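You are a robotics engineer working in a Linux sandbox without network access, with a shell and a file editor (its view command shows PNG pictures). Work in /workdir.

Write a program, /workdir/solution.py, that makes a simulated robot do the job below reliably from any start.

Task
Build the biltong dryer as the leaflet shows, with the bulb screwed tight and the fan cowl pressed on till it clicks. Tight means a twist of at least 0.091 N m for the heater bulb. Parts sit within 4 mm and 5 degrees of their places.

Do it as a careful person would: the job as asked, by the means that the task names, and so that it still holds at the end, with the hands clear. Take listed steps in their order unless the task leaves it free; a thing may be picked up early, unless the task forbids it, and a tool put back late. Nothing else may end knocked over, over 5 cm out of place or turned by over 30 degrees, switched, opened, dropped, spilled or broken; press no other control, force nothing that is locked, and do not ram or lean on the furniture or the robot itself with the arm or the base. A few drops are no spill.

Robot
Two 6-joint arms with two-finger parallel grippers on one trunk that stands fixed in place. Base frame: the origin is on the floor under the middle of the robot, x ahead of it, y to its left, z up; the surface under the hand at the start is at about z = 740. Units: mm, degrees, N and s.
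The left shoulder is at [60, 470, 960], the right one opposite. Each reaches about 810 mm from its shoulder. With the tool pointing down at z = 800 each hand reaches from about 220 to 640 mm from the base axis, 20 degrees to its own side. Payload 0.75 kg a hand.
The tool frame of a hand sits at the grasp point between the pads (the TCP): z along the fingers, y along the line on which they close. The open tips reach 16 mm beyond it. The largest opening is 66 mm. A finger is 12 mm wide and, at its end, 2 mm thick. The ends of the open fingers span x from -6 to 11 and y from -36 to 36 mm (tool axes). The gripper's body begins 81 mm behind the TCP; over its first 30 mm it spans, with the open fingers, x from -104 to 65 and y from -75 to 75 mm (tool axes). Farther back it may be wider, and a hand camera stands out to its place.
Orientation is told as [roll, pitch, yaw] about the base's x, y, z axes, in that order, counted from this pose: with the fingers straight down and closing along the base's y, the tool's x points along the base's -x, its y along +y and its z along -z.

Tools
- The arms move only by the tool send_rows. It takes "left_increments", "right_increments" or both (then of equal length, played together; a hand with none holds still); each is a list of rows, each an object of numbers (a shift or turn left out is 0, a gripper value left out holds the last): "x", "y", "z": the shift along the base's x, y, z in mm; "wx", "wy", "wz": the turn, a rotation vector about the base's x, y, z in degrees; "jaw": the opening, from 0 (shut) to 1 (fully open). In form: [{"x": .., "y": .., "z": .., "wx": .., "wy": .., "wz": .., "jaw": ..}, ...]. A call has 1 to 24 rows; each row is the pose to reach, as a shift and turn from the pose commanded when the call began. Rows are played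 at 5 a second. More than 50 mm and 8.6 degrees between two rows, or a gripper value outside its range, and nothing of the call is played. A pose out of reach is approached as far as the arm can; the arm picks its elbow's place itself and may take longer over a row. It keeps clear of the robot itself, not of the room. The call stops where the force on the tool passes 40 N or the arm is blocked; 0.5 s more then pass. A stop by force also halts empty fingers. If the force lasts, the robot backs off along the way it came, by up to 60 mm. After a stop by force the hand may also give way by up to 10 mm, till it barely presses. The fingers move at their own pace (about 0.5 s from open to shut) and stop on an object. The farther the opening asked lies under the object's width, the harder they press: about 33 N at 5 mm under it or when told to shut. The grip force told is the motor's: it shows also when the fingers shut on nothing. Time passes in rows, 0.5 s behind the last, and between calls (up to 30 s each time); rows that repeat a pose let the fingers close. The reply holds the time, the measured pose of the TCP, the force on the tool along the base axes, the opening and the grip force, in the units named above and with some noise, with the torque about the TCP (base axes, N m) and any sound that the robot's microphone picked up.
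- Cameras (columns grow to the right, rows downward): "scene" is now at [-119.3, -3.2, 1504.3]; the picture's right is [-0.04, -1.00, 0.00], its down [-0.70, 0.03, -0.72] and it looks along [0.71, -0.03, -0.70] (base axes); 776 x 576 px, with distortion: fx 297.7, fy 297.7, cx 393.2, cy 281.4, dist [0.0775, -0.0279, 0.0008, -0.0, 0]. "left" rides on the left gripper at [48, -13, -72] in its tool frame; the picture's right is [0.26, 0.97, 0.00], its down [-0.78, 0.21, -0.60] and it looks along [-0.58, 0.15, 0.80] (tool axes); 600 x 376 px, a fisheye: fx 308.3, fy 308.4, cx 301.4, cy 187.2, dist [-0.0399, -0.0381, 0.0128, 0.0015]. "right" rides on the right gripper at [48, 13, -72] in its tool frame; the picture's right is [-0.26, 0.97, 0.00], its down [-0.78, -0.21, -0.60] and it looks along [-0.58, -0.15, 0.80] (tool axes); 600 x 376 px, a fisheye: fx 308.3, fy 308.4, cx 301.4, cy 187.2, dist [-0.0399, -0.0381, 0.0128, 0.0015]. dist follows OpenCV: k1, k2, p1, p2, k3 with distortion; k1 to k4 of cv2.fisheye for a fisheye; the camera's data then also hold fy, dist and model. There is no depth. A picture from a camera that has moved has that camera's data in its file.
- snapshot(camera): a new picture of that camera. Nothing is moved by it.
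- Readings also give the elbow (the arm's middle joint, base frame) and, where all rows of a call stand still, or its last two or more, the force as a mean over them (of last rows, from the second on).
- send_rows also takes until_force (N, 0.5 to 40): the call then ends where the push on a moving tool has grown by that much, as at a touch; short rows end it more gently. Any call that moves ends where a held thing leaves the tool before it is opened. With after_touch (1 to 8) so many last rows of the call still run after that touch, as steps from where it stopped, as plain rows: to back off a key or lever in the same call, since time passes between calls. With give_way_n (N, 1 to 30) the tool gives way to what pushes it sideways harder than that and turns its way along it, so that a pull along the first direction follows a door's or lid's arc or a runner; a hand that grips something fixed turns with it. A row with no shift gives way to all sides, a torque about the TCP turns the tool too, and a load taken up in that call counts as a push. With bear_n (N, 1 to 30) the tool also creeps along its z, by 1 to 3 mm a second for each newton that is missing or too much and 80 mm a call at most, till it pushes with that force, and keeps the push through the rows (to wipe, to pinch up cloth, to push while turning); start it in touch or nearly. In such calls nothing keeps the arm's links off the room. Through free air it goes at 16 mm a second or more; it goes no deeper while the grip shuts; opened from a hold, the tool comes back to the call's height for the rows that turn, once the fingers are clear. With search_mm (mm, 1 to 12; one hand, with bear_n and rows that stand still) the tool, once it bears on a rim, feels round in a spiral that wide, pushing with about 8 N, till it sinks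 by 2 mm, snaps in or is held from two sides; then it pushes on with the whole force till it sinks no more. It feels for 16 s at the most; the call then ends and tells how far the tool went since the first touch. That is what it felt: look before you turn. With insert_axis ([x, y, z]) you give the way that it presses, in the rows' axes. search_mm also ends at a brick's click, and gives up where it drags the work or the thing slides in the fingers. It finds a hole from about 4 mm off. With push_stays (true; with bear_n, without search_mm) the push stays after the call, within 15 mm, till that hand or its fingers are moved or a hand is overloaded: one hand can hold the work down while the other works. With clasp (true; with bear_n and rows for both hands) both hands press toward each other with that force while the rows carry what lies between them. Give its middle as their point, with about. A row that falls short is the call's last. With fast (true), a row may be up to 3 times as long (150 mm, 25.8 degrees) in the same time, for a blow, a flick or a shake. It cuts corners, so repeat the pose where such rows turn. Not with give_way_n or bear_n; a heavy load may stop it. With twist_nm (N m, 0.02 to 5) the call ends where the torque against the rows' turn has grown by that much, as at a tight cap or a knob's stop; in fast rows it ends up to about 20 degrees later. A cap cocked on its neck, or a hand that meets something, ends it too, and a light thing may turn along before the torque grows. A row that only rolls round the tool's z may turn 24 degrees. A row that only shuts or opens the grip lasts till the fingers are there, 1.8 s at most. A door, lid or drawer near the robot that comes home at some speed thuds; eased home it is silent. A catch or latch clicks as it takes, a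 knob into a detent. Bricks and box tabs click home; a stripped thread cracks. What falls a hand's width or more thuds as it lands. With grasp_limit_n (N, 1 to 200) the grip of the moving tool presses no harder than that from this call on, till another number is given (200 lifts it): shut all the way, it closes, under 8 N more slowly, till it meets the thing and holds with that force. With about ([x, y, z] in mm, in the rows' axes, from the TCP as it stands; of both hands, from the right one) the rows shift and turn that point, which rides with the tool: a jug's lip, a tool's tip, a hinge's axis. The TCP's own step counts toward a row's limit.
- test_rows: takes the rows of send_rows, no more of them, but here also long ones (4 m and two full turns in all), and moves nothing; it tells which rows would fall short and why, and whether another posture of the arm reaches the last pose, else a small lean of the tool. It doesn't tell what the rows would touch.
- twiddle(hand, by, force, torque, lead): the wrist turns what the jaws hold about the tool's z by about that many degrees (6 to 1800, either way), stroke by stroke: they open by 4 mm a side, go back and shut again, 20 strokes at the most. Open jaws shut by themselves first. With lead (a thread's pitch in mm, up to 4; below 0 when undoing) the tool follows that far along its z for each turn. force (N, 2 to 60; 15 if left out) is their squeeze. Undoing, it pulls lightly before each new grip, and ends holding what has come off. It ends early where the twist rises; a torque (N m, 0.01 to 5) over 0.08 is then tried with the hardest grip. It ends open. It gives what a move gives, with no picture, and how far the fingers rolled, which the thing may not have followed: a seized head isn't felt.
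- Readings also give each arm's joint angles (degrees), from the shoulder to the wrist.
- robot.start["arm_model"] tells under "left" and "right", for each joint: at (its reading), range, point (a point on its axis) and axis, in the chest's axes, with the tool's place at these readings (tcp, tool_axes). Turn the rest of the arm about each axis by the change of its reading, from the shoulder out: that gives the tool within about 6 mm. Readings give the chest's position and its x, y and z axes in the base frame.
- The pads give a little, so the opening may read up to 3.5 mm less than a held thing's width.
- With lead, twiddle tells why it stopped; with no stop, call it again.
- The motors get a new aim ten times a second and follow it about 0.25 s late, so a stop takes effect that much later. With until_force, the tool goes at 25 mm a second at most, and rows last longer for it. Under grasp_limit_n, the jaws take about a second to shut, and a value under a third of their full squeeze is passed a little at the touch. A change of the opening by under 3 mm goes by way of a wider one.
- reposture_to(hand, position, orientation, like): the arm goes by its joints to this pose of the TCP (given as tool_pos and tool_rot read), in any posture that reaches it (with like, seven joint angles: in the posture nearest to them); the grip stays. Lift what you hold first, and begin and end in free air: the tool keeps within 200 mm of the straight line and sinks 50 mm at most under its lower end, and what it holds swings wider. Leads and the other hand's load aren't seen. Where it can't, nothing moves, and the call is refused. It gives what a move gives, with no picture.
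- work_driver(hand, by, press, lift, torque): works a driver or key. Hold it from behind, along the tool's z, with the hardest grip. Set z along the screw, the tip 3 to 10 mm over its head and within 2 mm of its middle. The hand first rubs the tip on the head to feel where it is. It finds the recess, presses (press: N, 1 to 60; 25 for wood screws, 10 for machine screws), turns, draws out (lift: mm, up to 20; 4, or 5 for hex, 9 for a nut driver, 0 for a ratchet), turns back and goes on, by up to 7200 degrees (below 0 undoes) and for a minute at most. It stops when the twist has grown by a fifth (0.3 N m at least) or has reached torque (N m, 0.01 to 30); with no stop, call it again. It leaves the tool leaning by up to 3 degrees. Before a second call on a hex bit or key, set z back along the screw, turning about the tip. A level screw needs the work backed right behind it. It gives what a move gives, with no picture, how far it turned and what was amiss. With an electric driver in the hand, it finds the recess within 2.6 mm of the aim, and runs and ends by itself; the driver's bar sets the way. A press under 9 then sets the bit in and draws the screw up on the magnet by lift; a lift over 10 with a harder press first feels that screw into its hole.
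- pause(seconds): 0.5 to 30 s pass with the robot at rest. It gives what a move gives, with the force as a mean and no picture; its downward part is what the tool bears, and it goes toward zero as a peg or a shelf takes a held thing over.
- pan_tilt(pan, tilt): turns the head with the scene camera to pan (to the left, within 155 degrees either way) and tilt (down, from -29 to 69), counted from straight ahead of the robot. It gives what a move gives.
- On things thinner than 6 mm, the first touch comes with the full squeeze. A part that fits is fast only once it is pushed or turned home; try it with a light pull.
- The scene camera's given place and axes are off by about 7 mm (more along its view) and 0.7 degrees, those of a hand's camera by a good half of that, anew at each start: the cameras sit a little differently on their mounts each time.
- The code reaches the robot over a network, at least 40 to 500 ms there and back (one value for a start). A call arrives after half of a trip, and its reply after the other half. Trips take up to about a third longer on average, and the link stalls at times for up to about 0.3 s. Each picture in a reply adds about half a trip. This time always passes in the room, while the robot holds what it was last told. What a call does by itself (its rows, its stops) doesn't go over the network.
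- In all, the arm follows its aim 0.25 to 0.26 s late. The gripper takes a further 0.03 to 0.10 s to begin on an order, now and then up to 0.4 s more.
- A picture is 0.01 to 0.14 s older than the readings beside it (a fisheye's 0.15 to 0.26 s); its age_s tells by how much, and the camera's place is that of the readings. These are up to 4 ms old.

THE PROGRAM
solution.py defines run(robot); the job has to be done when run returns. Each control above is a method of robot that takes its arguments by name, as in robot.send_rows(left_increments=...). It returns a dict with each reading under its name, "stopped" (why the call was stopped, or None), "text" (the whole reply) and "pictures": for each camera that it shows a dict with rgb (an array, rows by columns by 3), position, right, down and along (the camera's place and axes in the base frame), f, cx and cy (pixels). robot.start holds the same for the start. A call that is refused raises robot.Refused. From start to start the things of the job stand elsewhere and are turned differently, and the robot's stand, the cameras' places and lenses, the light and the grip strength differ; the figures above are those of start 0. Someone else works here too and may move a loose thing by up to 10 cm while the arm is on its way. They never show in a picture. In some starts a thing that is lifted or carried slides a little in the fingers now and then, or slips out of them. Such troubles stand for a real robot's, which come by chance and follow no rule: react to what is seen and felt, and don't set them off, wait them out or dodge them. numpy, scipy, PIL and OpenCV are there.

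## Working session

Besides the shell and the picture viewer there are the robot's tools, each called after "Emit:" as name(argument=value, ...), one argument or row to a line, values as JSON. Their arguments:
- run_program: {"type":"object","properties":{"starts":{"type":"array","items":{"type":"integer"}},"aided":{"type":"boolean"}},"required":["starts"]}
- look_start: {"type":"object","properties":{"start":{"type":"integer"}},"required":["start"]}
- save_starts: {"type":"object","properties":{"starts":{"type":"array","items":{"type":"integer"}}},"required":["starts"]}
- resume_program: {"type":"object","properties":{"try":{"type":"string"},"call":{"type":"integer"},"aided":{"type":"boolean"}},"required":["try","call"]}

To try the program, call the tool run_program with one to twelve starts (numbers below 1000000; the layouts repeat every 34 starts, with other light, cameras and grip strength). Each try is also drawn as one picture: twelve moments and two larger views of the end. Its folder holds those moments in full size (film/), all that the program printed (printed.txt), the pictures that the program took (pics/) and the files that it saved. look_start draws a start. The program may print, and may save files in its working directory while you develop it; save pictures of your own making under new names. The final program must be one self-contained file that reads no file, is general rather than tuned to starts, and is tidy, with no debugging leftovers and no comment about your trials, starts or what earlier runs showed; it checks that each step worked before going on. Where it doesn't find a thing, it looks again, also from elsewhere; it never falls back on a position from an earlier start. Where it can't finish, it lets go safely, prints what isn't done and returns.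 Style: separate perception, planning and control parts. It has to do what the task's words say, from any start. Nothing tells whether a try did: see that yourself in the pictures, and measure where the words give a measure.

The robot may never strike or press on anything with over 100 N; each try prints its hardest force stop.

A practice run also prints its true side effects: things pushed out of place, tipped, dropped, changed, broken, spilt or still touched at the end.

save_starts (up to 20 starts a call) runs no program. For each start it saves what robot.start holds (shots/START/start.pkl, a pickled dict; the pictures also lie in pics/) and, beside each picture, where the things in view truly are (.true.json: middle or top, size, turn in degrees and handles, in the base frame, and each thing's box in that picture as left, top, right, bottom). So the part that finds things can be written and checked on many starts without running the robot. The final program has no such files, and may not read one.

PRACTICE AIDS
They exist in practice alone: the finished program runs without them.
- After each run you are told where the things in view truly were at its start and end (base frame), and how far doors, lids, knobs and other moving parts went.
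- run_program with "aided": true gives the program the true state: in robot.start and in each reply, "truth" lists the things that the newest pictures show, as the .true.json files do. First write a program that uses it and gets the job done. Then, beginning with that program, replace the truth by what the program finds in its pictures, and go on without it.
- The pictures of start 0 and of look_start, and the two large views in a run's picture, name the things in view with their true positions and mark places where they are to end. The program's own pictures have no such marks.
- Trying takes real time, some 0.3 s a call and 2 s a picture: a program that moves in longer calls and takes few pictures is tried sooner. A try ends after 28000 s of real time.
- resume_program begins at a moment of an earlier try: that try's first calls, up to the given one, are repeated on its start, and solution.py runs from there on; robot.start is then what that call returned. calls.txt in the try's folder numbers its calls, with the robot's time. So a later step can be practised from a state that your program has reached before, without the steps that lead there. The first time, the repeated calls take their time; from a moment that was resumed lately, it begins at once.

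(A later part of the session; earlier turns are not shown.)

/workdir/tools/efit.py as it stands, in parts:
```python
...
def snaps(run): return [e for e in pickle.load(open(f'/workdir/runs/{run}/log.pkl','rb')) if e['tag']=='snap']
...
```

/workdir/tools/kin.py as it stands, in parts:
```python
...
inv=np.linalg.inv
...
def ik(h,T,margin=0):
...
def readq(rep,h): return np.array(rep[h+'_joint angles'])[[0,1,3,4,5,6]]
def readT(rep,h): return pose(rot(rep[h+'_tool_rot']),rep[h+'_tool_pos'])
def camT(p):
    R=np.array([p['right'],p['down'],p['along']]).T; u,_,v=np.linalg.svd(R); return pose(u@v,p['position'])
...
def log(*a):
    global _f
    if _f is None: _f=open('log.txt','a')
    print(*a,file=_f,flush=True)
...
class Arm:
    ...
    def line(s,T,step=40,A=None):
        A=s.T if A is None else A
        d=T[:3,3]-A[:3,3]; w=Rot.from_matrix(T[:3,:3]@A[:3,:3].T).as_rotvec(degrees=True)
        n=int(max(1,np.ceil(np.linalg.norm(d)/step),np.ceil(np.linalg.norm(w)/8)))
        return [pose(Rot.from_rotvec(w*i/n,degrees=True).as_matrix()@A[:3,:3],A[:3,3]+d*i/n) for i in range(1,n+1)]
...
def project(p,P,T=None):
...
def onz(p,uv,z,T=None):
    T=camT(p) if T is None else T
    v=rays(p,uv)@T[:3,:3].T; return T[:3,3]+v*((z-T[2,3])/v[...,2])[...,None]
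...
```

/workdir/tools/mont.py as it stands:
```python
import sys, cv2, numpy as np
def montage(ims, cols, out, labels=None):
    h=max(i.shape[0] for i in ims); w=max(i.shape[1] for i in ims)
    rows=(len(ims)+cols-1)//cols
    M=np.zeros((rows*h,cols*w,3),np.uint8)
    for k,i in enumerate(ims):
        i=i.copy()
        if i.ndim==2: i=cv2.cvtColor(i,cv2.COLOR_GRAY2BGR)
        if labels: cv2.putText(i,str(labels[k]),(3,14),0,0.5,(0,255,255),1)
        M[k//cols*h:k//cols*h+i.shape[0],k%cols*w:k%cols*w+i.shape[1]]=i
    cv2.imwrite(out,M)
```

View /workdir/view/m1.png

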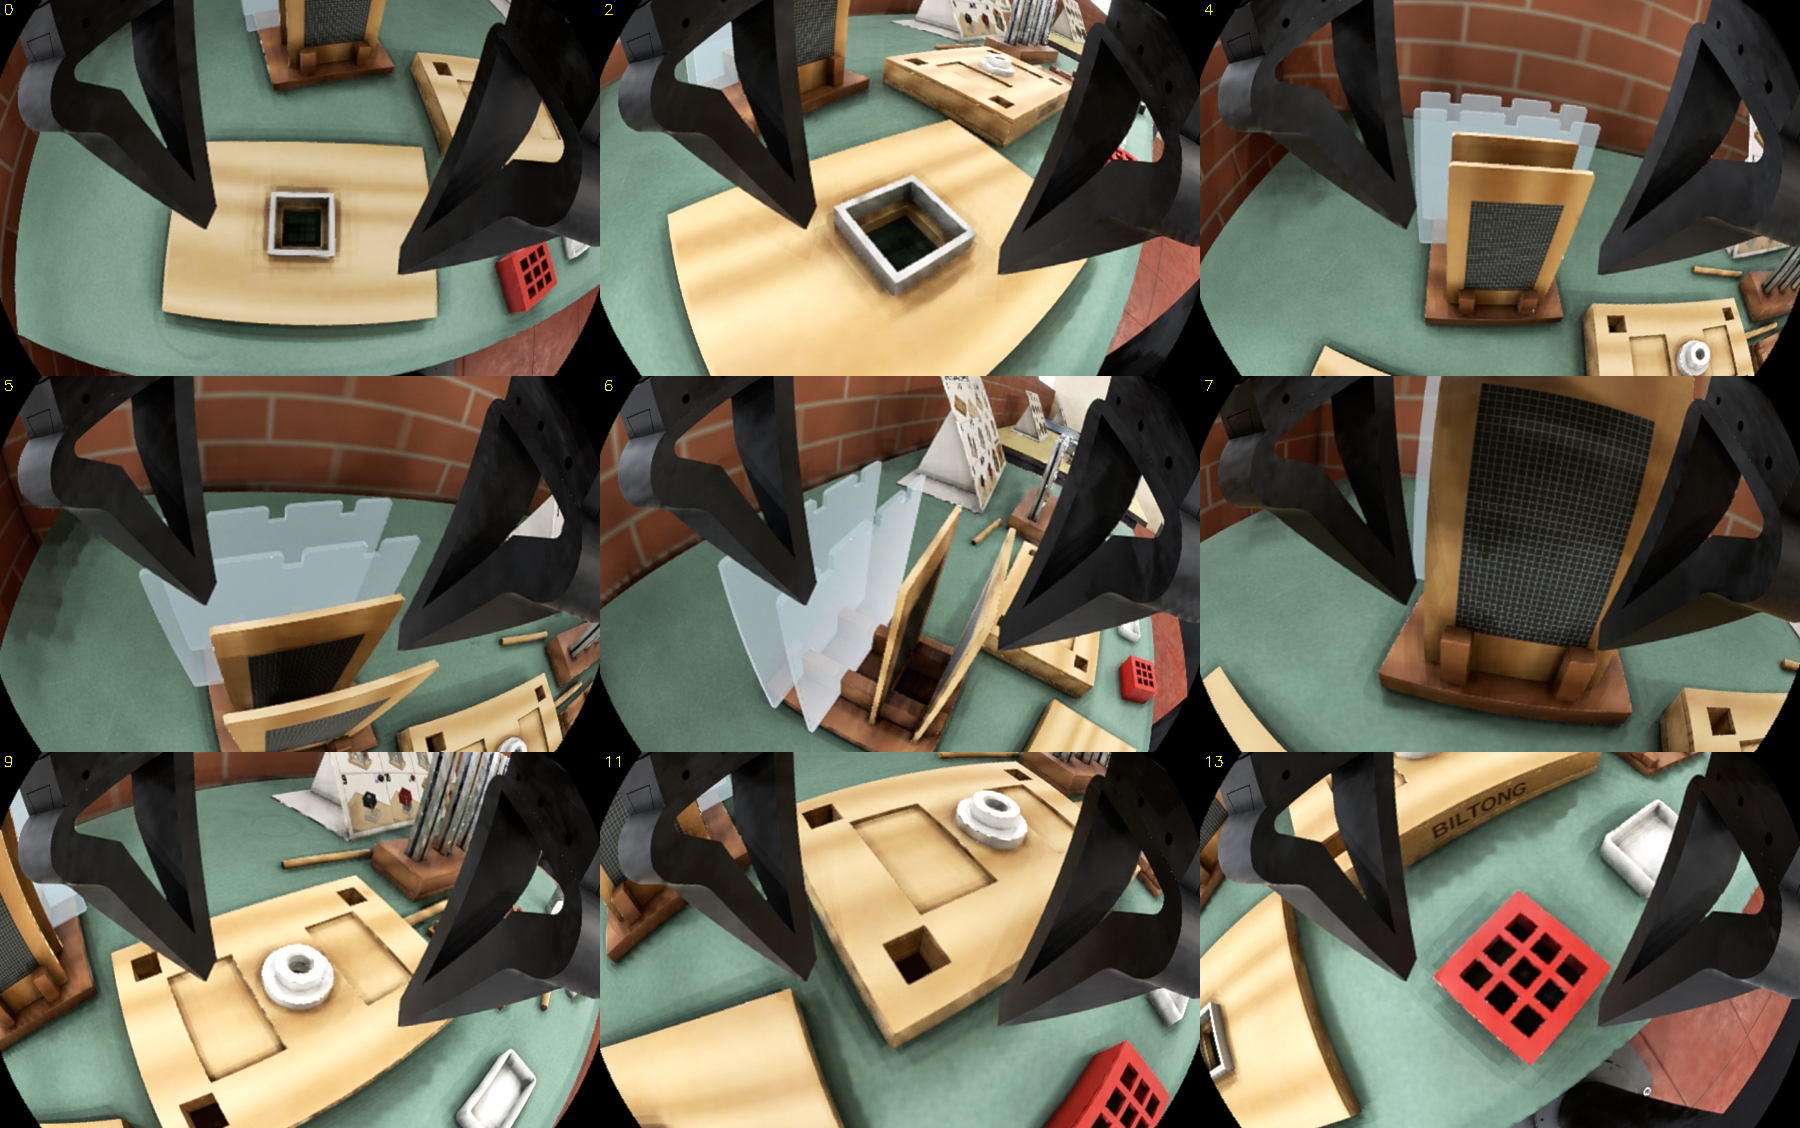

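View /workdir/view/m2.png

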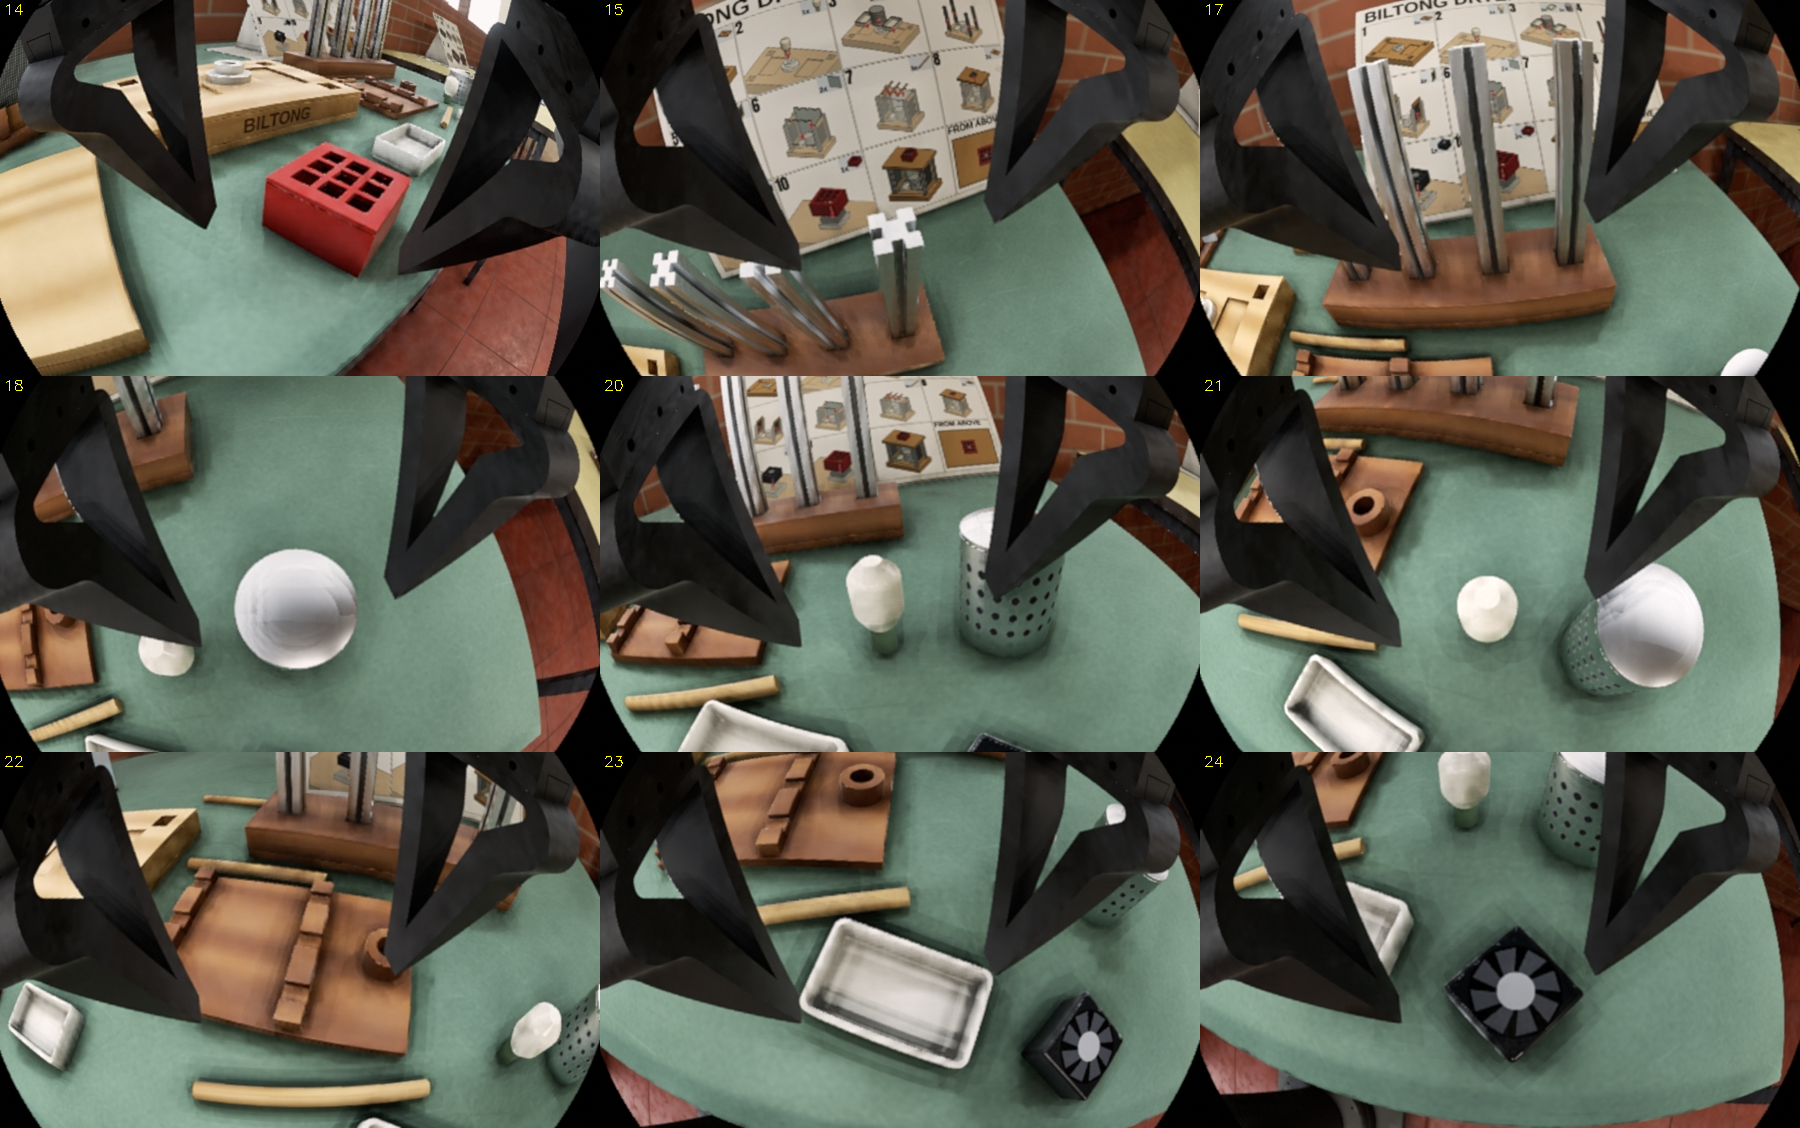

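View /workdir/view/m3.png

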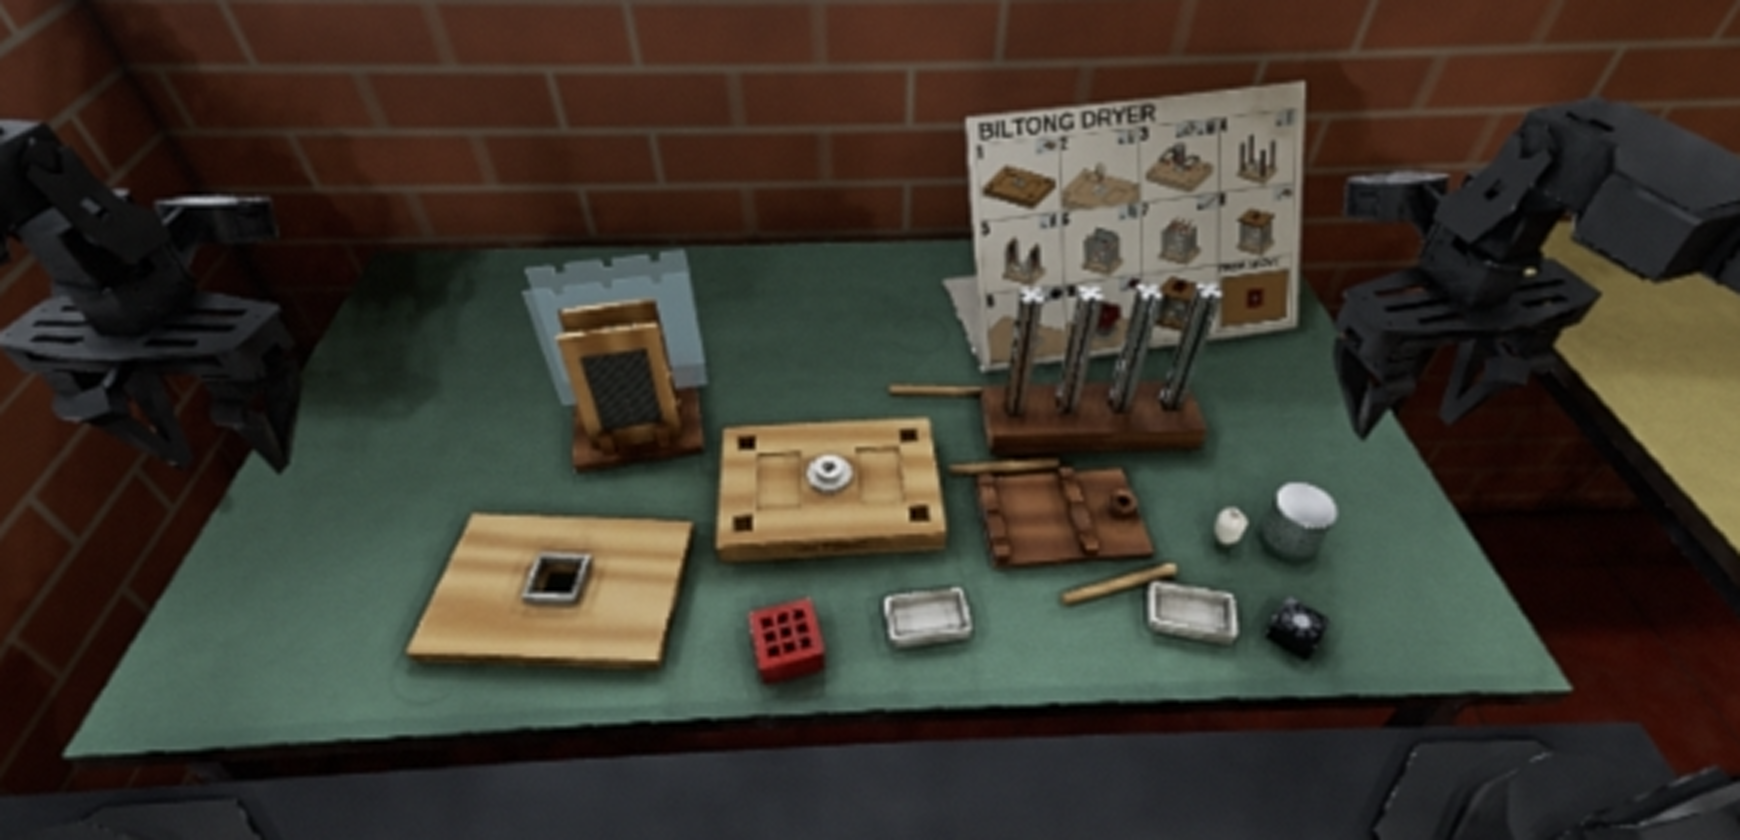

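```bash
cd /workdir && cat > /tmp/a.py <<'E'
import sys; sys.path.insert(0,'/workdir/tools')
from efit import *
ims=[];hs=[]
for s in range(34):
    st=pickle.load(open(f'shots/{s}/start.pkl','rb')); p=st['pictures']['scene']
    X,Y=np.meshgrid(np.arange(1000,120,-4.),np.arange(720,-720,-4.),indexing='ij')
    uv=project(p,np.stack([X,Y,0*X+740],-1)).astype(np.float32)
    ims.append(cv2.remap(p['rgb'][...,::-1].copy(),uv[...,0],uv[...,1],cv2.INTER_CUBIC))
    hs.append(cv2.resize(st['pictures']['left' if s%2 else 'right']['rgb'][::-1,::-1,::-1],(300,188),interpolation=cv2.INTER_AREA))
montage(ims,5,'view/m1.png',list(range(34))); montage(hs,6,'view/m2.png',list(range(34)))
E
python /tmp/a.py
```

```text
(no output)
```

View /workdir/view/m1.png

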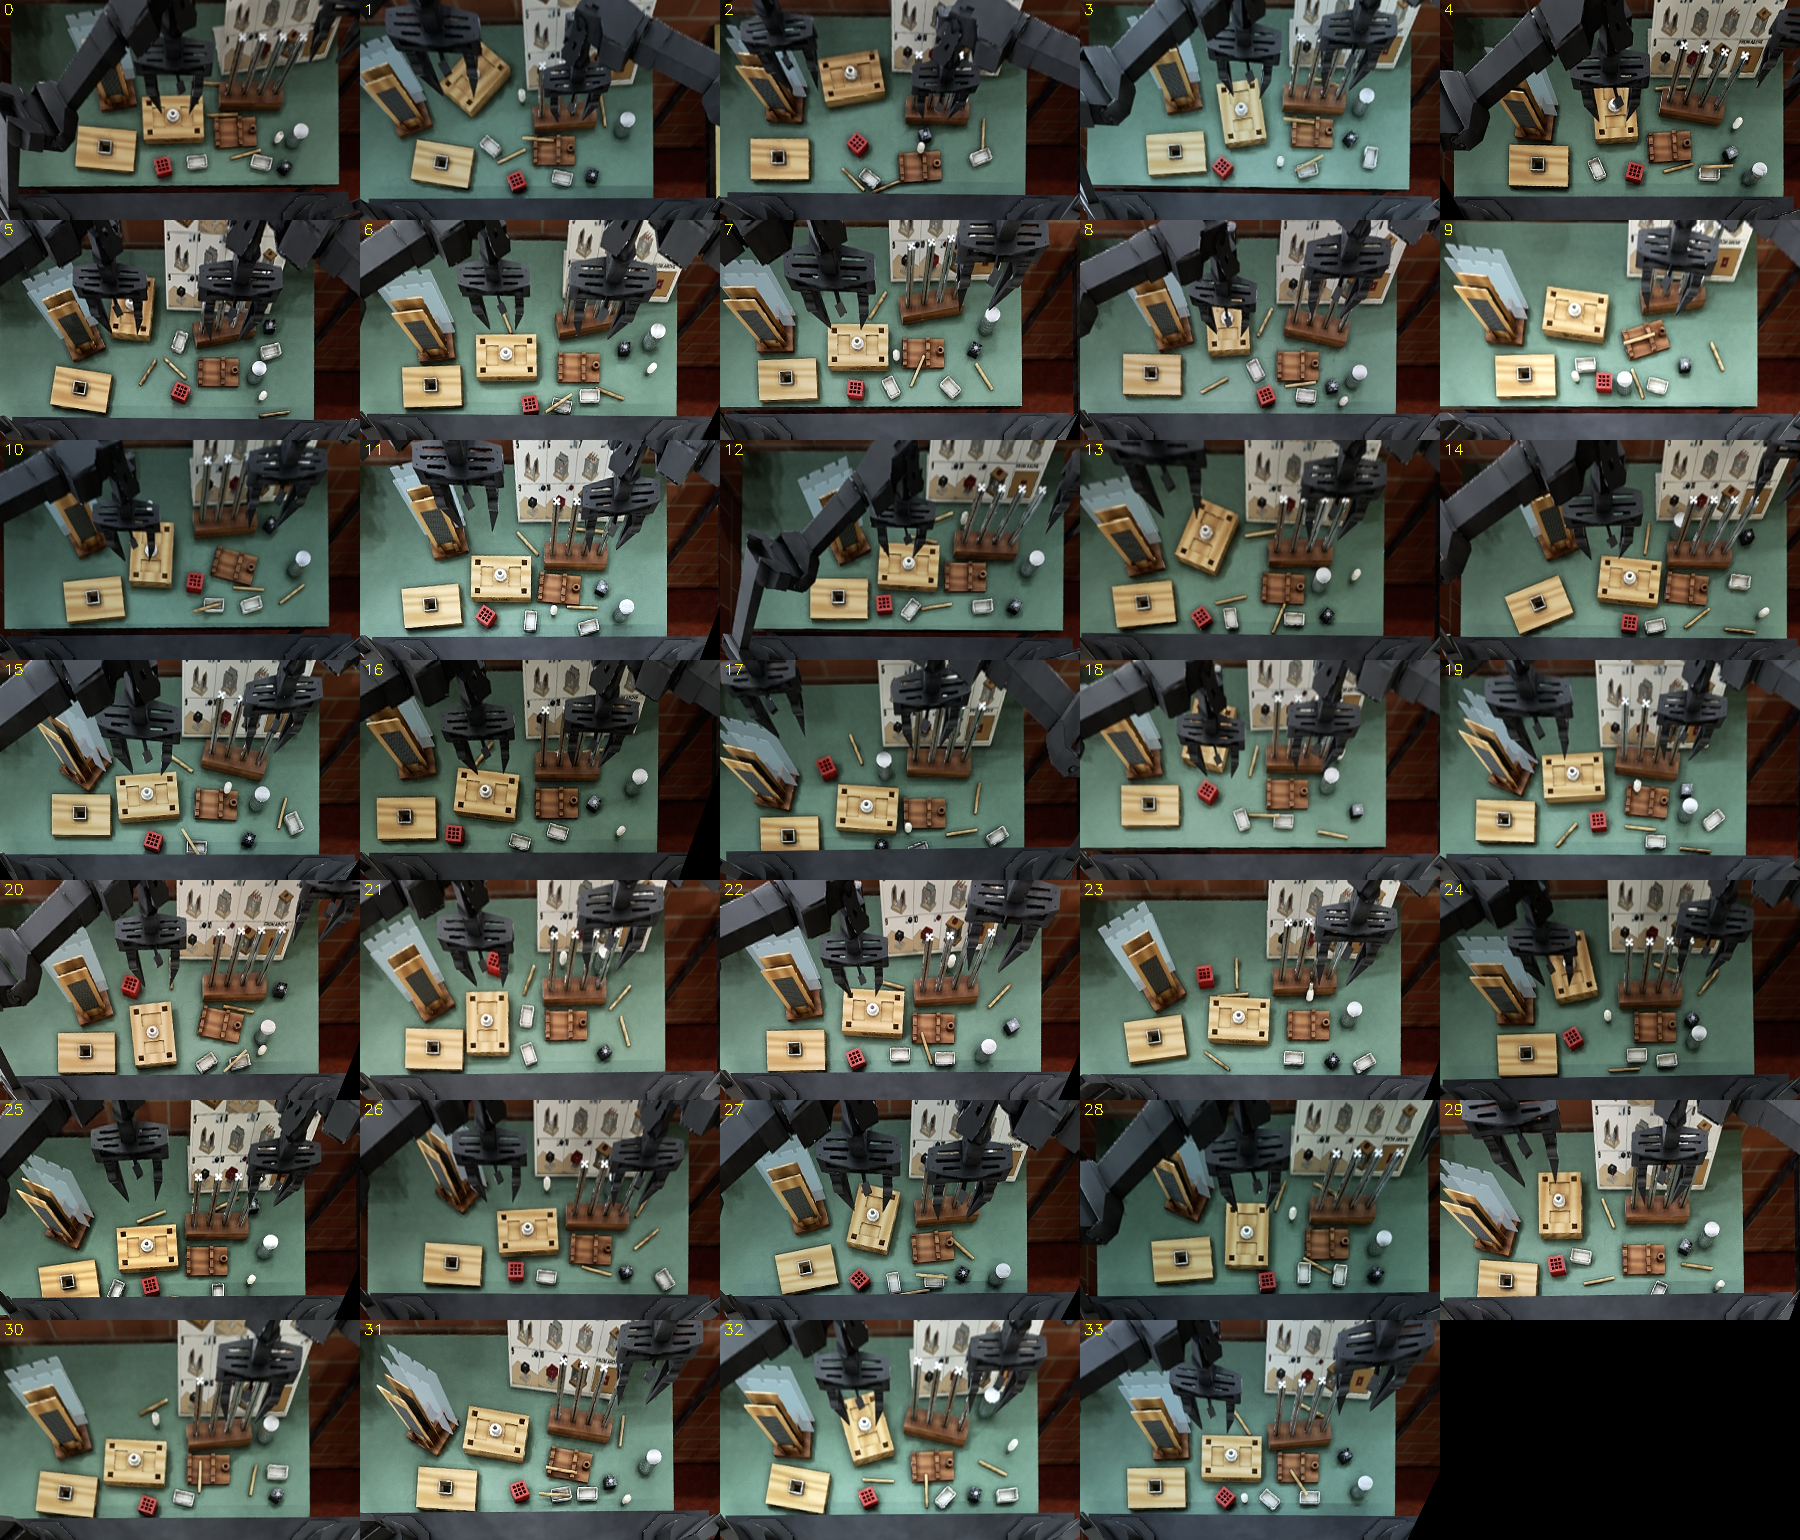

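View /workdir/view/m2.png

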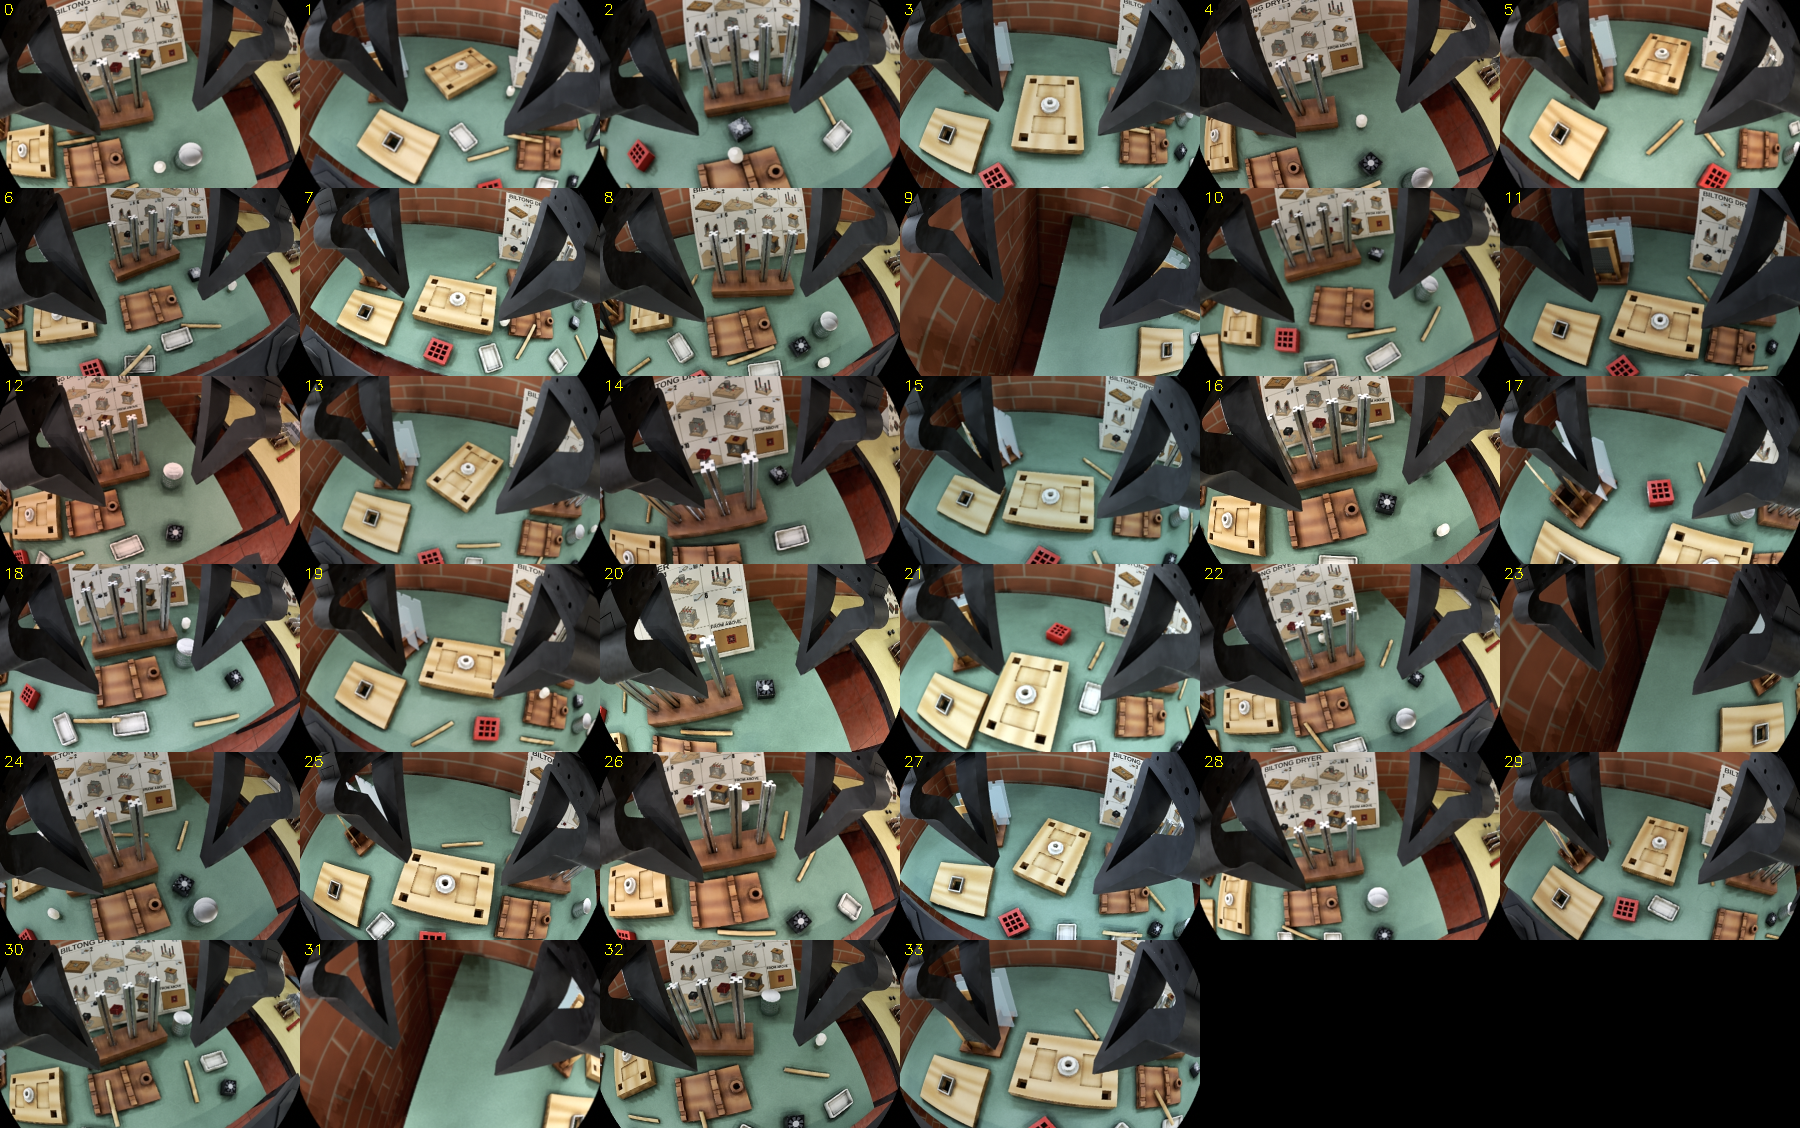

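```bash
cd /workdir && cat > /tmp/a.py <<'E'
import sys; sys.path.insert(0,'/workdir/tools')
from efit import *
def table(p):
    X,Y=np.meshgrid(np.arange(250,800,15.),np.arange(-550,650,15.)); P=np.c_[X.ravel(),Y.ravel(),0*X.ravel()+740]
    uv=np.round(project(p,P)).astype(int); H,W=p['rgb'].shape[:2]; ok=(uv[:,0]>=0)&(uv[:,0]<W)&(uv[:,1]>=0)&(uv[:,1]<H)
    c=cv2.blur(p['rgb'],(3,3))[uv[ok,1],uv[ok,0]].astype(float); c=c[(c[:,1]>60)&(c[:,1]>c[:,0]+2)&(2*c[:,1]>c[:,0]+c[:,2]+12)]
    return np.median(c,0),len(c)
for run in ('006_start0','007_start6','007_start14'):
    for s in snaps(run)[:26:2]:
        t,n=table(s['pic']); print(s['h'][0],t,np.log(t[[0,2]]/t[1]),n,end=' | ')
    print()
F=[]
for s in range(34):
    st=pickle.load(open(f'shots/{s}/start.pkl','rb'))
    for c in ('left','right','scene'):
        p=st['pictures'][c]; t,n=table(p)
        H,W=p['rgb'].shape[:2]; uv=np.stack(np.meshgrid(np.arange(2,W,4),np.arange(2,H,4)),-1).reshape(-1,2); P=onz(p,uv,740)
        ok=(P[:,0]>250)&(P[:,0]<850)&(abs(P[:,1])<550)
        f=cv2.blur(p['rgb'],(3,3)).astype(np.float32); g=cv2.morphologyEx(f,cv2.MORPH_GRADIENT,np.ones((3,3))).max(2)
        ok&=g[uv[:,1],uv[:,0]]<25
        F.append(f[uv[ok,1],uv[ok,0]]*np.array([100,135,117])/t)
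F=np.vstack(F); L=np.log(F+8); u=L[:,0]-L[:,1]; v=L[:,2]-L[:,1]; l=np.log(F.mean(1)+8)
ims=[]
for a,b,ra,rb in ((u,v,(-.6,1.6),(-1,.4)),(u,l,(-.6,1.6),(2.5,6.2)),(v,l,(-1,.4),(2.5,6.2))):
    i=np.clip((a-ra[0])/(ra[1]-ra[0])*300,0,299).astype(int); j=np.clip((b-rb[0])/(rb[1]-rb[0])*300,0,299).astype(int)
    n=np.zeros((300,300)); np.add.at(n,(j,i),1); im=cv2.applyColorMap(np.clip(np.log1p(n)*35,0,255).astype(np.uint8),cv2.COLORMAP_TURBO)
    im=cv2.resize(im,(600,600),interpolation=cv2.INTER_NEAREST)
    for x in np.arange(-1,6.3,.2):
        if ra[0]<=x<ra[1]: k=int((x-ra[0])/(ra[1]-ra[0])*600); cv2.line(im,(k,0),(k,600),(90,90,90)); cv2.putText(im,'%.1f'%x,(k,12),0,.35,(255,255,255))
        if rb[0]<=x<rb[1]: k=int((x-rb[0])/(rb[1]-rb[0])*600); cv2.line(im,(0,k),(600,k),(90,90,90)); cv2.putText(im,'%.1f'%x,(0,k),0,.35,(255,255,255))
    ims.append(im)
montage(ims,3,'view/m1.png')
E
python /tmp/a.py
```

```text
l [101. 128. 112.] [-0.24 -0.13] 797 | l [125. 153. 136.] [-0.2  -0.12] 498 | l [107. 135. 117.] [-0.23 -0.14] 696 | l [105.5 128.  112. ] [-0.19 -0.13] 494 | l [102. 127. 111.] [-0.22 -0.13] 593 | l [113. 141. 122.] [-0.22 -0.14] 336 | l [115.  140.5 124. ] [-0.2  -0.12] 464 | l [129. 149. 135.] [-0.14 -0.1 ] 301 | r [102. 123. 106.] [-0.19 -0.15] 294 | r [106. 132. 114.] [-0.22 -0.15] 267 | r [101. 124. 107.] [-0.21 -0.15] 293 | r [108. 131. 114.] [-0.19 -0.14] 531 | r [100. 125. 109.] [-0.22 -0.14] 189 | 
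l [ 90. 111.  94.] [-0.21 -0.17] 748 | l [ 91. 113.  95.] [-0.22 -0.17] 501 | l [ 91. 113.  95.] [-0.22 -0.17] 803 | l [ 91. 113.  95.] [-0.22 -0.17] 677 | l [104. 130. 110.] [-0.22 -0.17] 803 | l [100. 125. 105.] [-0.22 -0.17] 661 | l [104. 126. 108.] [-0.19 -0.15] 562 | l [ 96. 120. 102.] [-0.22 -0.16] 563 | l [ 90. 111.  94.] [-0.21 -0.17] 1026 | l [ 94. 116.  98.] [-0.21 -0.17] 591 | l [ 83. 104.  87.] [-0.23 -0.18] 571 | l [ 83. 103.  86.] [-0.22 -0.18] 733 | l [ 92. 115.  97.] [-0.22 -0.17] 589 | 
r [111. 134. 120.] [-0.19 -0.11] 852 | r [104. 127. 112.] [-0.2  -0.13] 716 | r [ 98. 118. 104.] [-0.19 -0.13] 606 | r [106. 128. 113.] [-0.19 -0.12] 621 | r [ 86. 105.  92.] [-0.2  -0.13] 689 | r [113. 137. 121.] [-0.19 -0.12] 771 | r [ 99. 120. 107.] [-0.19 -0.11] 703 | r [109. 133. 118.] [-0.2  -0.12] 903 | r [115. 136. 122.] [-0.17 -0.11] 693 | r [107. 130. 116.] [-0.19 -0.11] 856 | r [ 90. 108.  95.] [-0.18 -0.13] 642 | r [ 99.  120.5 107. ] [-0.2  -0.12] 814 | r [115. 139. 124.] [-0.19 -0.11] 846 | 
```

View /workdir/view/m1.png

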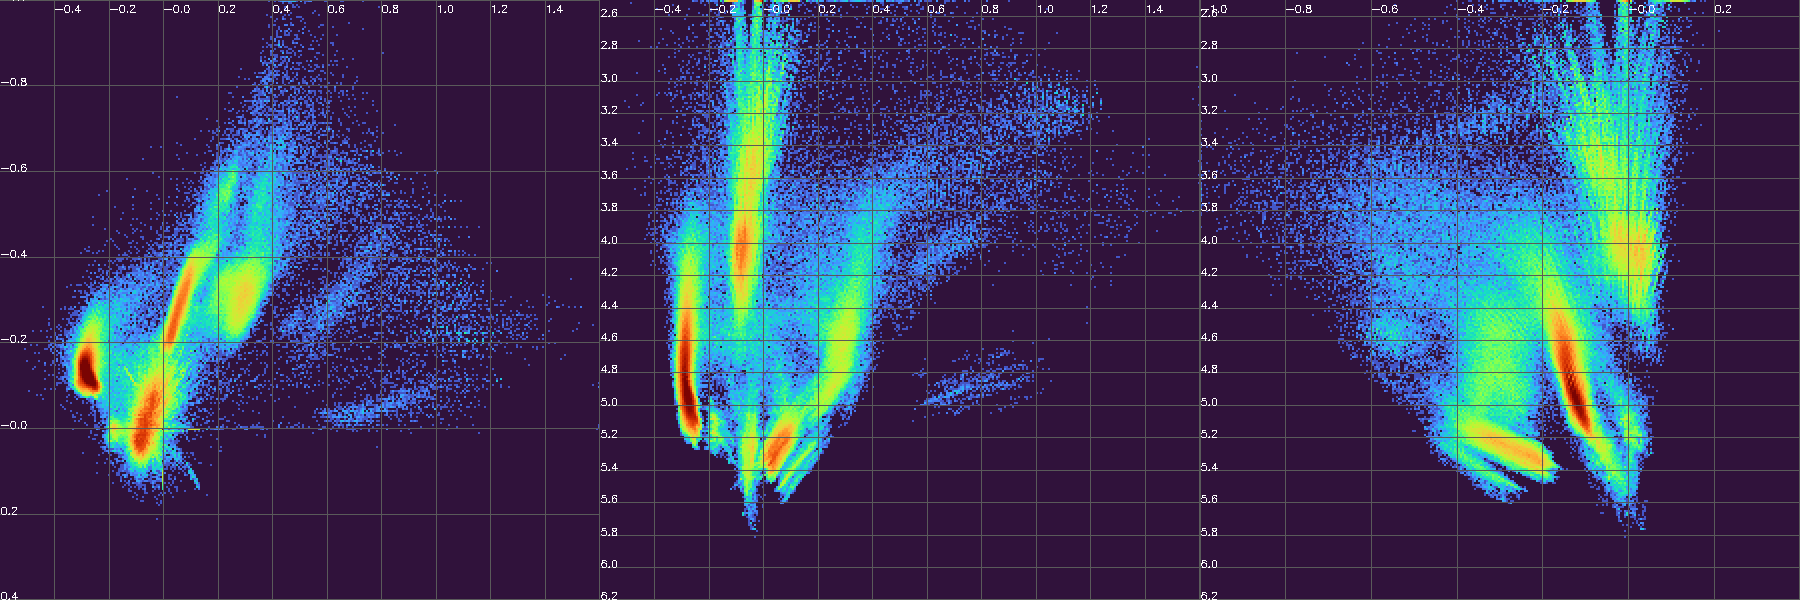

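```bash
cd /workdir && cat > /tmp/a.py <<'E'
import sys; sys.path.insert(0,'/workdir/tools')
from efit import *
np.set_printoptions(precision=4)
for h in ('left','right'):
    X=[];Q=[]
    for s in range(36):
        st=pickle.load(open(f'shots/{s}/start.pkl','rb')); T=inv(readT(st,h))@camT(st['pictures'][h]); X.append(np.r_[T[:3,3],Rot.from_matrix(T[:3,:3]).as_euler('ZYZ',degrees=True)]); Q.append(np.r_[ik(h,readT(st,h))-readq(st,h),st[h+'_tool_pos']])
    print(np.mean(X,0),np.std(X,0)); print(np.mean(Q,0),np.std(Q,0),np.min(Q,0)[6:],np.max(Q,0)[6:])
for run in ('007_start6','007_start14','007_start7'):
    X=[]
    for s in snaps(run):
        T=inv(readT(s['rep'],s['h']))@camT(s['pic']); X.append(np.r_[T[:3,3],Rot.from_matrix(T[:3,:3]).as_euler('ZYZ',degrees=True)])
    print(np.mean(X,0),np.std(X,0))
print({k:v for k,v in s['pic'].items() if k!='rgb'}); print({k:v for k,v in s['rep'].items() if k not in('truth','text')})
print([(s['name'],s['rep'][s['h']+'_finger_gap']) for s in snaps('007_start6')][-12:])
E
python /tmp/a.py
```

```text
[ 48.4379 -12.8394 -72.0331 165.1441  36.6353 -89.9904] [0.5153 0.5271 0.1597 0.0916 0.0591 0.092 ]
[   0.0069   -0.0198    0.0113   -0.0334   -0.0368    0.0374  326.7833  180.7417 1028.8889] [  0.032    0.0494   0.0748   0.0399   0.0614   0.0426  33.5429 200.7003  39.1456] [263.8  -8.4 969. ] [ 414.3  769.7 1107.9]
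[  48.4733   12.8986  -72.7124 -165.1787   36.6385  -89.9951] [0.6931 0.7548 0.2843 0.0857 0.0613 0.0851]
[   0.0098   -0.0271    0.024    -0.0334   -0.0345    0.0588  341.35   -196.6639 1039.925 ] [ 0.0326  0.0452  0.0722  0.04    0.0583  0.0352 43.9098 95.3513 33.3198] [ 263.4 -415.5  979. ] [ 458.6  -75.  1104.6]
[ 48.5907 -13.2162 -72.147  165.1569  36.6148 -90.0363] [0.3823 0.3673 0.2403 0.1037 0.0589 0.0796]
[  49.1861   12.2922  -72.8177 -165.1359   36.6595  -90.0498] [0.4222 0.6535 0.2455 0.0575 0.0439 0.056 ]
[ 48.505  -12.3267 -72.0274 165.1256  36.6465 -89.9944] [0.447  0.3146 0.2336 0.0457 0.0341 0.0496]
{'position': array([337.7, 200. , 857.4]), 'right': array([ 0.3861,  0.9224, -0.0054]), 'down': array([ 0.7029, -0.2904,  0.6492]), 'along': array([ 0.5974, -0.2545, -0.7605]), 'f': 308.3, 'cx': 301.4, 'cy': 187.2, 'fy': 308.4, 'dist': array([-0.0399, -0.0381,  0.0128,  0.0015]), 'model': 'fisheye', 'age_s': 0.18}
{'stopped': None, 'clock': 292.3, 'left_tool_pos': [388.4, 177.7, 788.7], 'left_tool_rot': [0.7, -3.8, -37.6], 'left_ft_force': [23.2, -7.1, 20.6], 'left_ft_torque': [0.51, 0.07, -0.16], 'left_finger_gap': 0.2, 'left_grasp_force': 26.1, 'left_joint angles': [42.1, 30.4, 0.0, 101.5, -1.4, 44.4, 5.5], 'left_elbow': [211.2, 334.5, 1189.6], 'right_tool_pos': [349.1, -350.5, 1025.3], 'right_tool_rot': [-0.2, 0.9, 9.8], 'right_ft_force': [-0.4, -0.2, 1.3], 'right_ft_torque': [0.0, -0.02, 0.0], 'right_finger_gap': 65.8, 'right_grasp_force': 0.0, 'right_joint angles': [22.4, -7.7, 0.0, 105.4, 0.1, 83.3, 12.5], 'right_elbow': [77.1, -461.6, 1265.0], "left joints allow a turn about the tool's z of": [180.0, -170.0], 'chest position': [0.1, -0.1, 960.0], 'chest axes': [[1.0, 0.0, 0.0], [0.0, 1.0, 0.0001], [0.0, -0.0001, 1.0]], 'head pan, tilt': [4.2, 53.9]}
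[('jaw', 49.8), ('jaw', 32.9), ('jaw', 19.9), ('jaw', 6.0), ('jaw', 0.0), ('push', 0.0), ('push', 0.0), ('push', 0.0), ('push', 0.0), ('push', 0.0), ('push', 0.0), ('push', 0.0)]
```

```bash
cd /workdir && cat > /tmp/a.py <<'E'
import sys; sys.path.insert(0,'/workdir/tools')
from efit import *
np.set_printoptions(precision=2)
for run in ('007_start6',):
    for s in snaps(run)[:44]:
        R=readT(s['rep'],s['h']); T=inv(R)@camT(s['pic']); print(s['name'],np.r_[T[:3,3],Rot.from_matrix(T[:3,:3]).as_euler('ZYZ',degrees=True)],R[:3,:3]@(T[:3,3]-[48.45,-12.85,-72.05])) if s['name']!='rand' or np.random.rand()<.45 else 0
E
python /tmp/a.py
```

```text
rand [ 49.09 -12.77 -72.11 165.06  36.65 -89.96] [-0.61 -0.22  0.03]
rand [ 48.14 -12.45 -71.79 164.91  36.65 -89.86] [-0.35  0.26 -0.37]
rand [ 47.89 -13.16 -72.56 165.3   36.68 -90.16] [-0.66 -0.44  0.18]
rand [ 48.82 -12.55 -72.51 165.12  36.57 -90.  ] [-0.36  0.16  0.53]
rand [ 47.79 -13.07 -72.08 165.07  36.73 -89.98] [-0.69 -0.01  0.1 ]
rand [ 48.23 -13.42 -72.18 165.22  36.65 -90.07] [-0.49 -0.37  0.12]
rand [ 48.66 -13.32 -72.15 165.07  36.58 -89.94] [-0.46 -0.25  0.06]
rand [ 48.54 -13.68 -72.1  164.86  36.96 -89.91] [-0.82 -0.18  0.07]
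rand [ 48.84 -12.57 -71.9  165.08  36.64 -89.94] [-0.49 -0.05 -0.06]
base [ 48.47 -13.12 -72.1  165.21  36.59 -90.09] [-0.2  -0.19  0.05]
pause [ 48.78 -13.39 -72.28 165.17  36.56 -90.08] [-0.6  -0.19  0.25]
j0+1 [ 48.85 -13.29 -72.26 165.16  36.65 -90.01] [-0.58 -0.02  0.23]
j0+1 back [ 48.97 -13.45 -72.04 165.19  36.66 -90.11] [-0.79 -0.09  0.01]
j0-1 [ 48.67 -13.32 -72.63 165.23  36.61 -90.13] [-0.45 -0.24  0.59]
j0-1 back [ 48.49 -13.08 -72.12 165.23  36.63 -90.05] [-0.19 -0.15  0.07]
j1+1 [ 48.51 -13.25 -72.   165.21  36.6  -90.05] [-0.31 -0.25 -0.05]
j1+1 back [ 48.66 -13.44 -72.71 165.13  36.6  -89.96] [-0.53 -0.32  0.67]
j1-1 [ 48.65 -13.4  -72.21 165.21  36.6  -90.07] [-0.52 -0.27  0.15]
j1-1 back [ 48.61 -13.08 -71.85 165.23  36.52 -90.1 ] [-0.28 -0.06 -0.2 ]
j2+1 [ 48.48 -13.4  -72.14 165.12  36.52 -89.96] [-0.38 -0.39  0.1 ]
j2+1 back [ 48.69 -13.32 -72.16 165.14  36.66 -90.  ] [-0.49 -0.18  0.11]
j2-1 [ 48.63 -13.36 -72.44 165.15  36.58 -90.08] [-0.5  -0.24  0.38]
j2-1 back [ 48.97 -13.15 -71.82 165.29  36.59 -90.13] [-0.59  0.13 -0.22]
```

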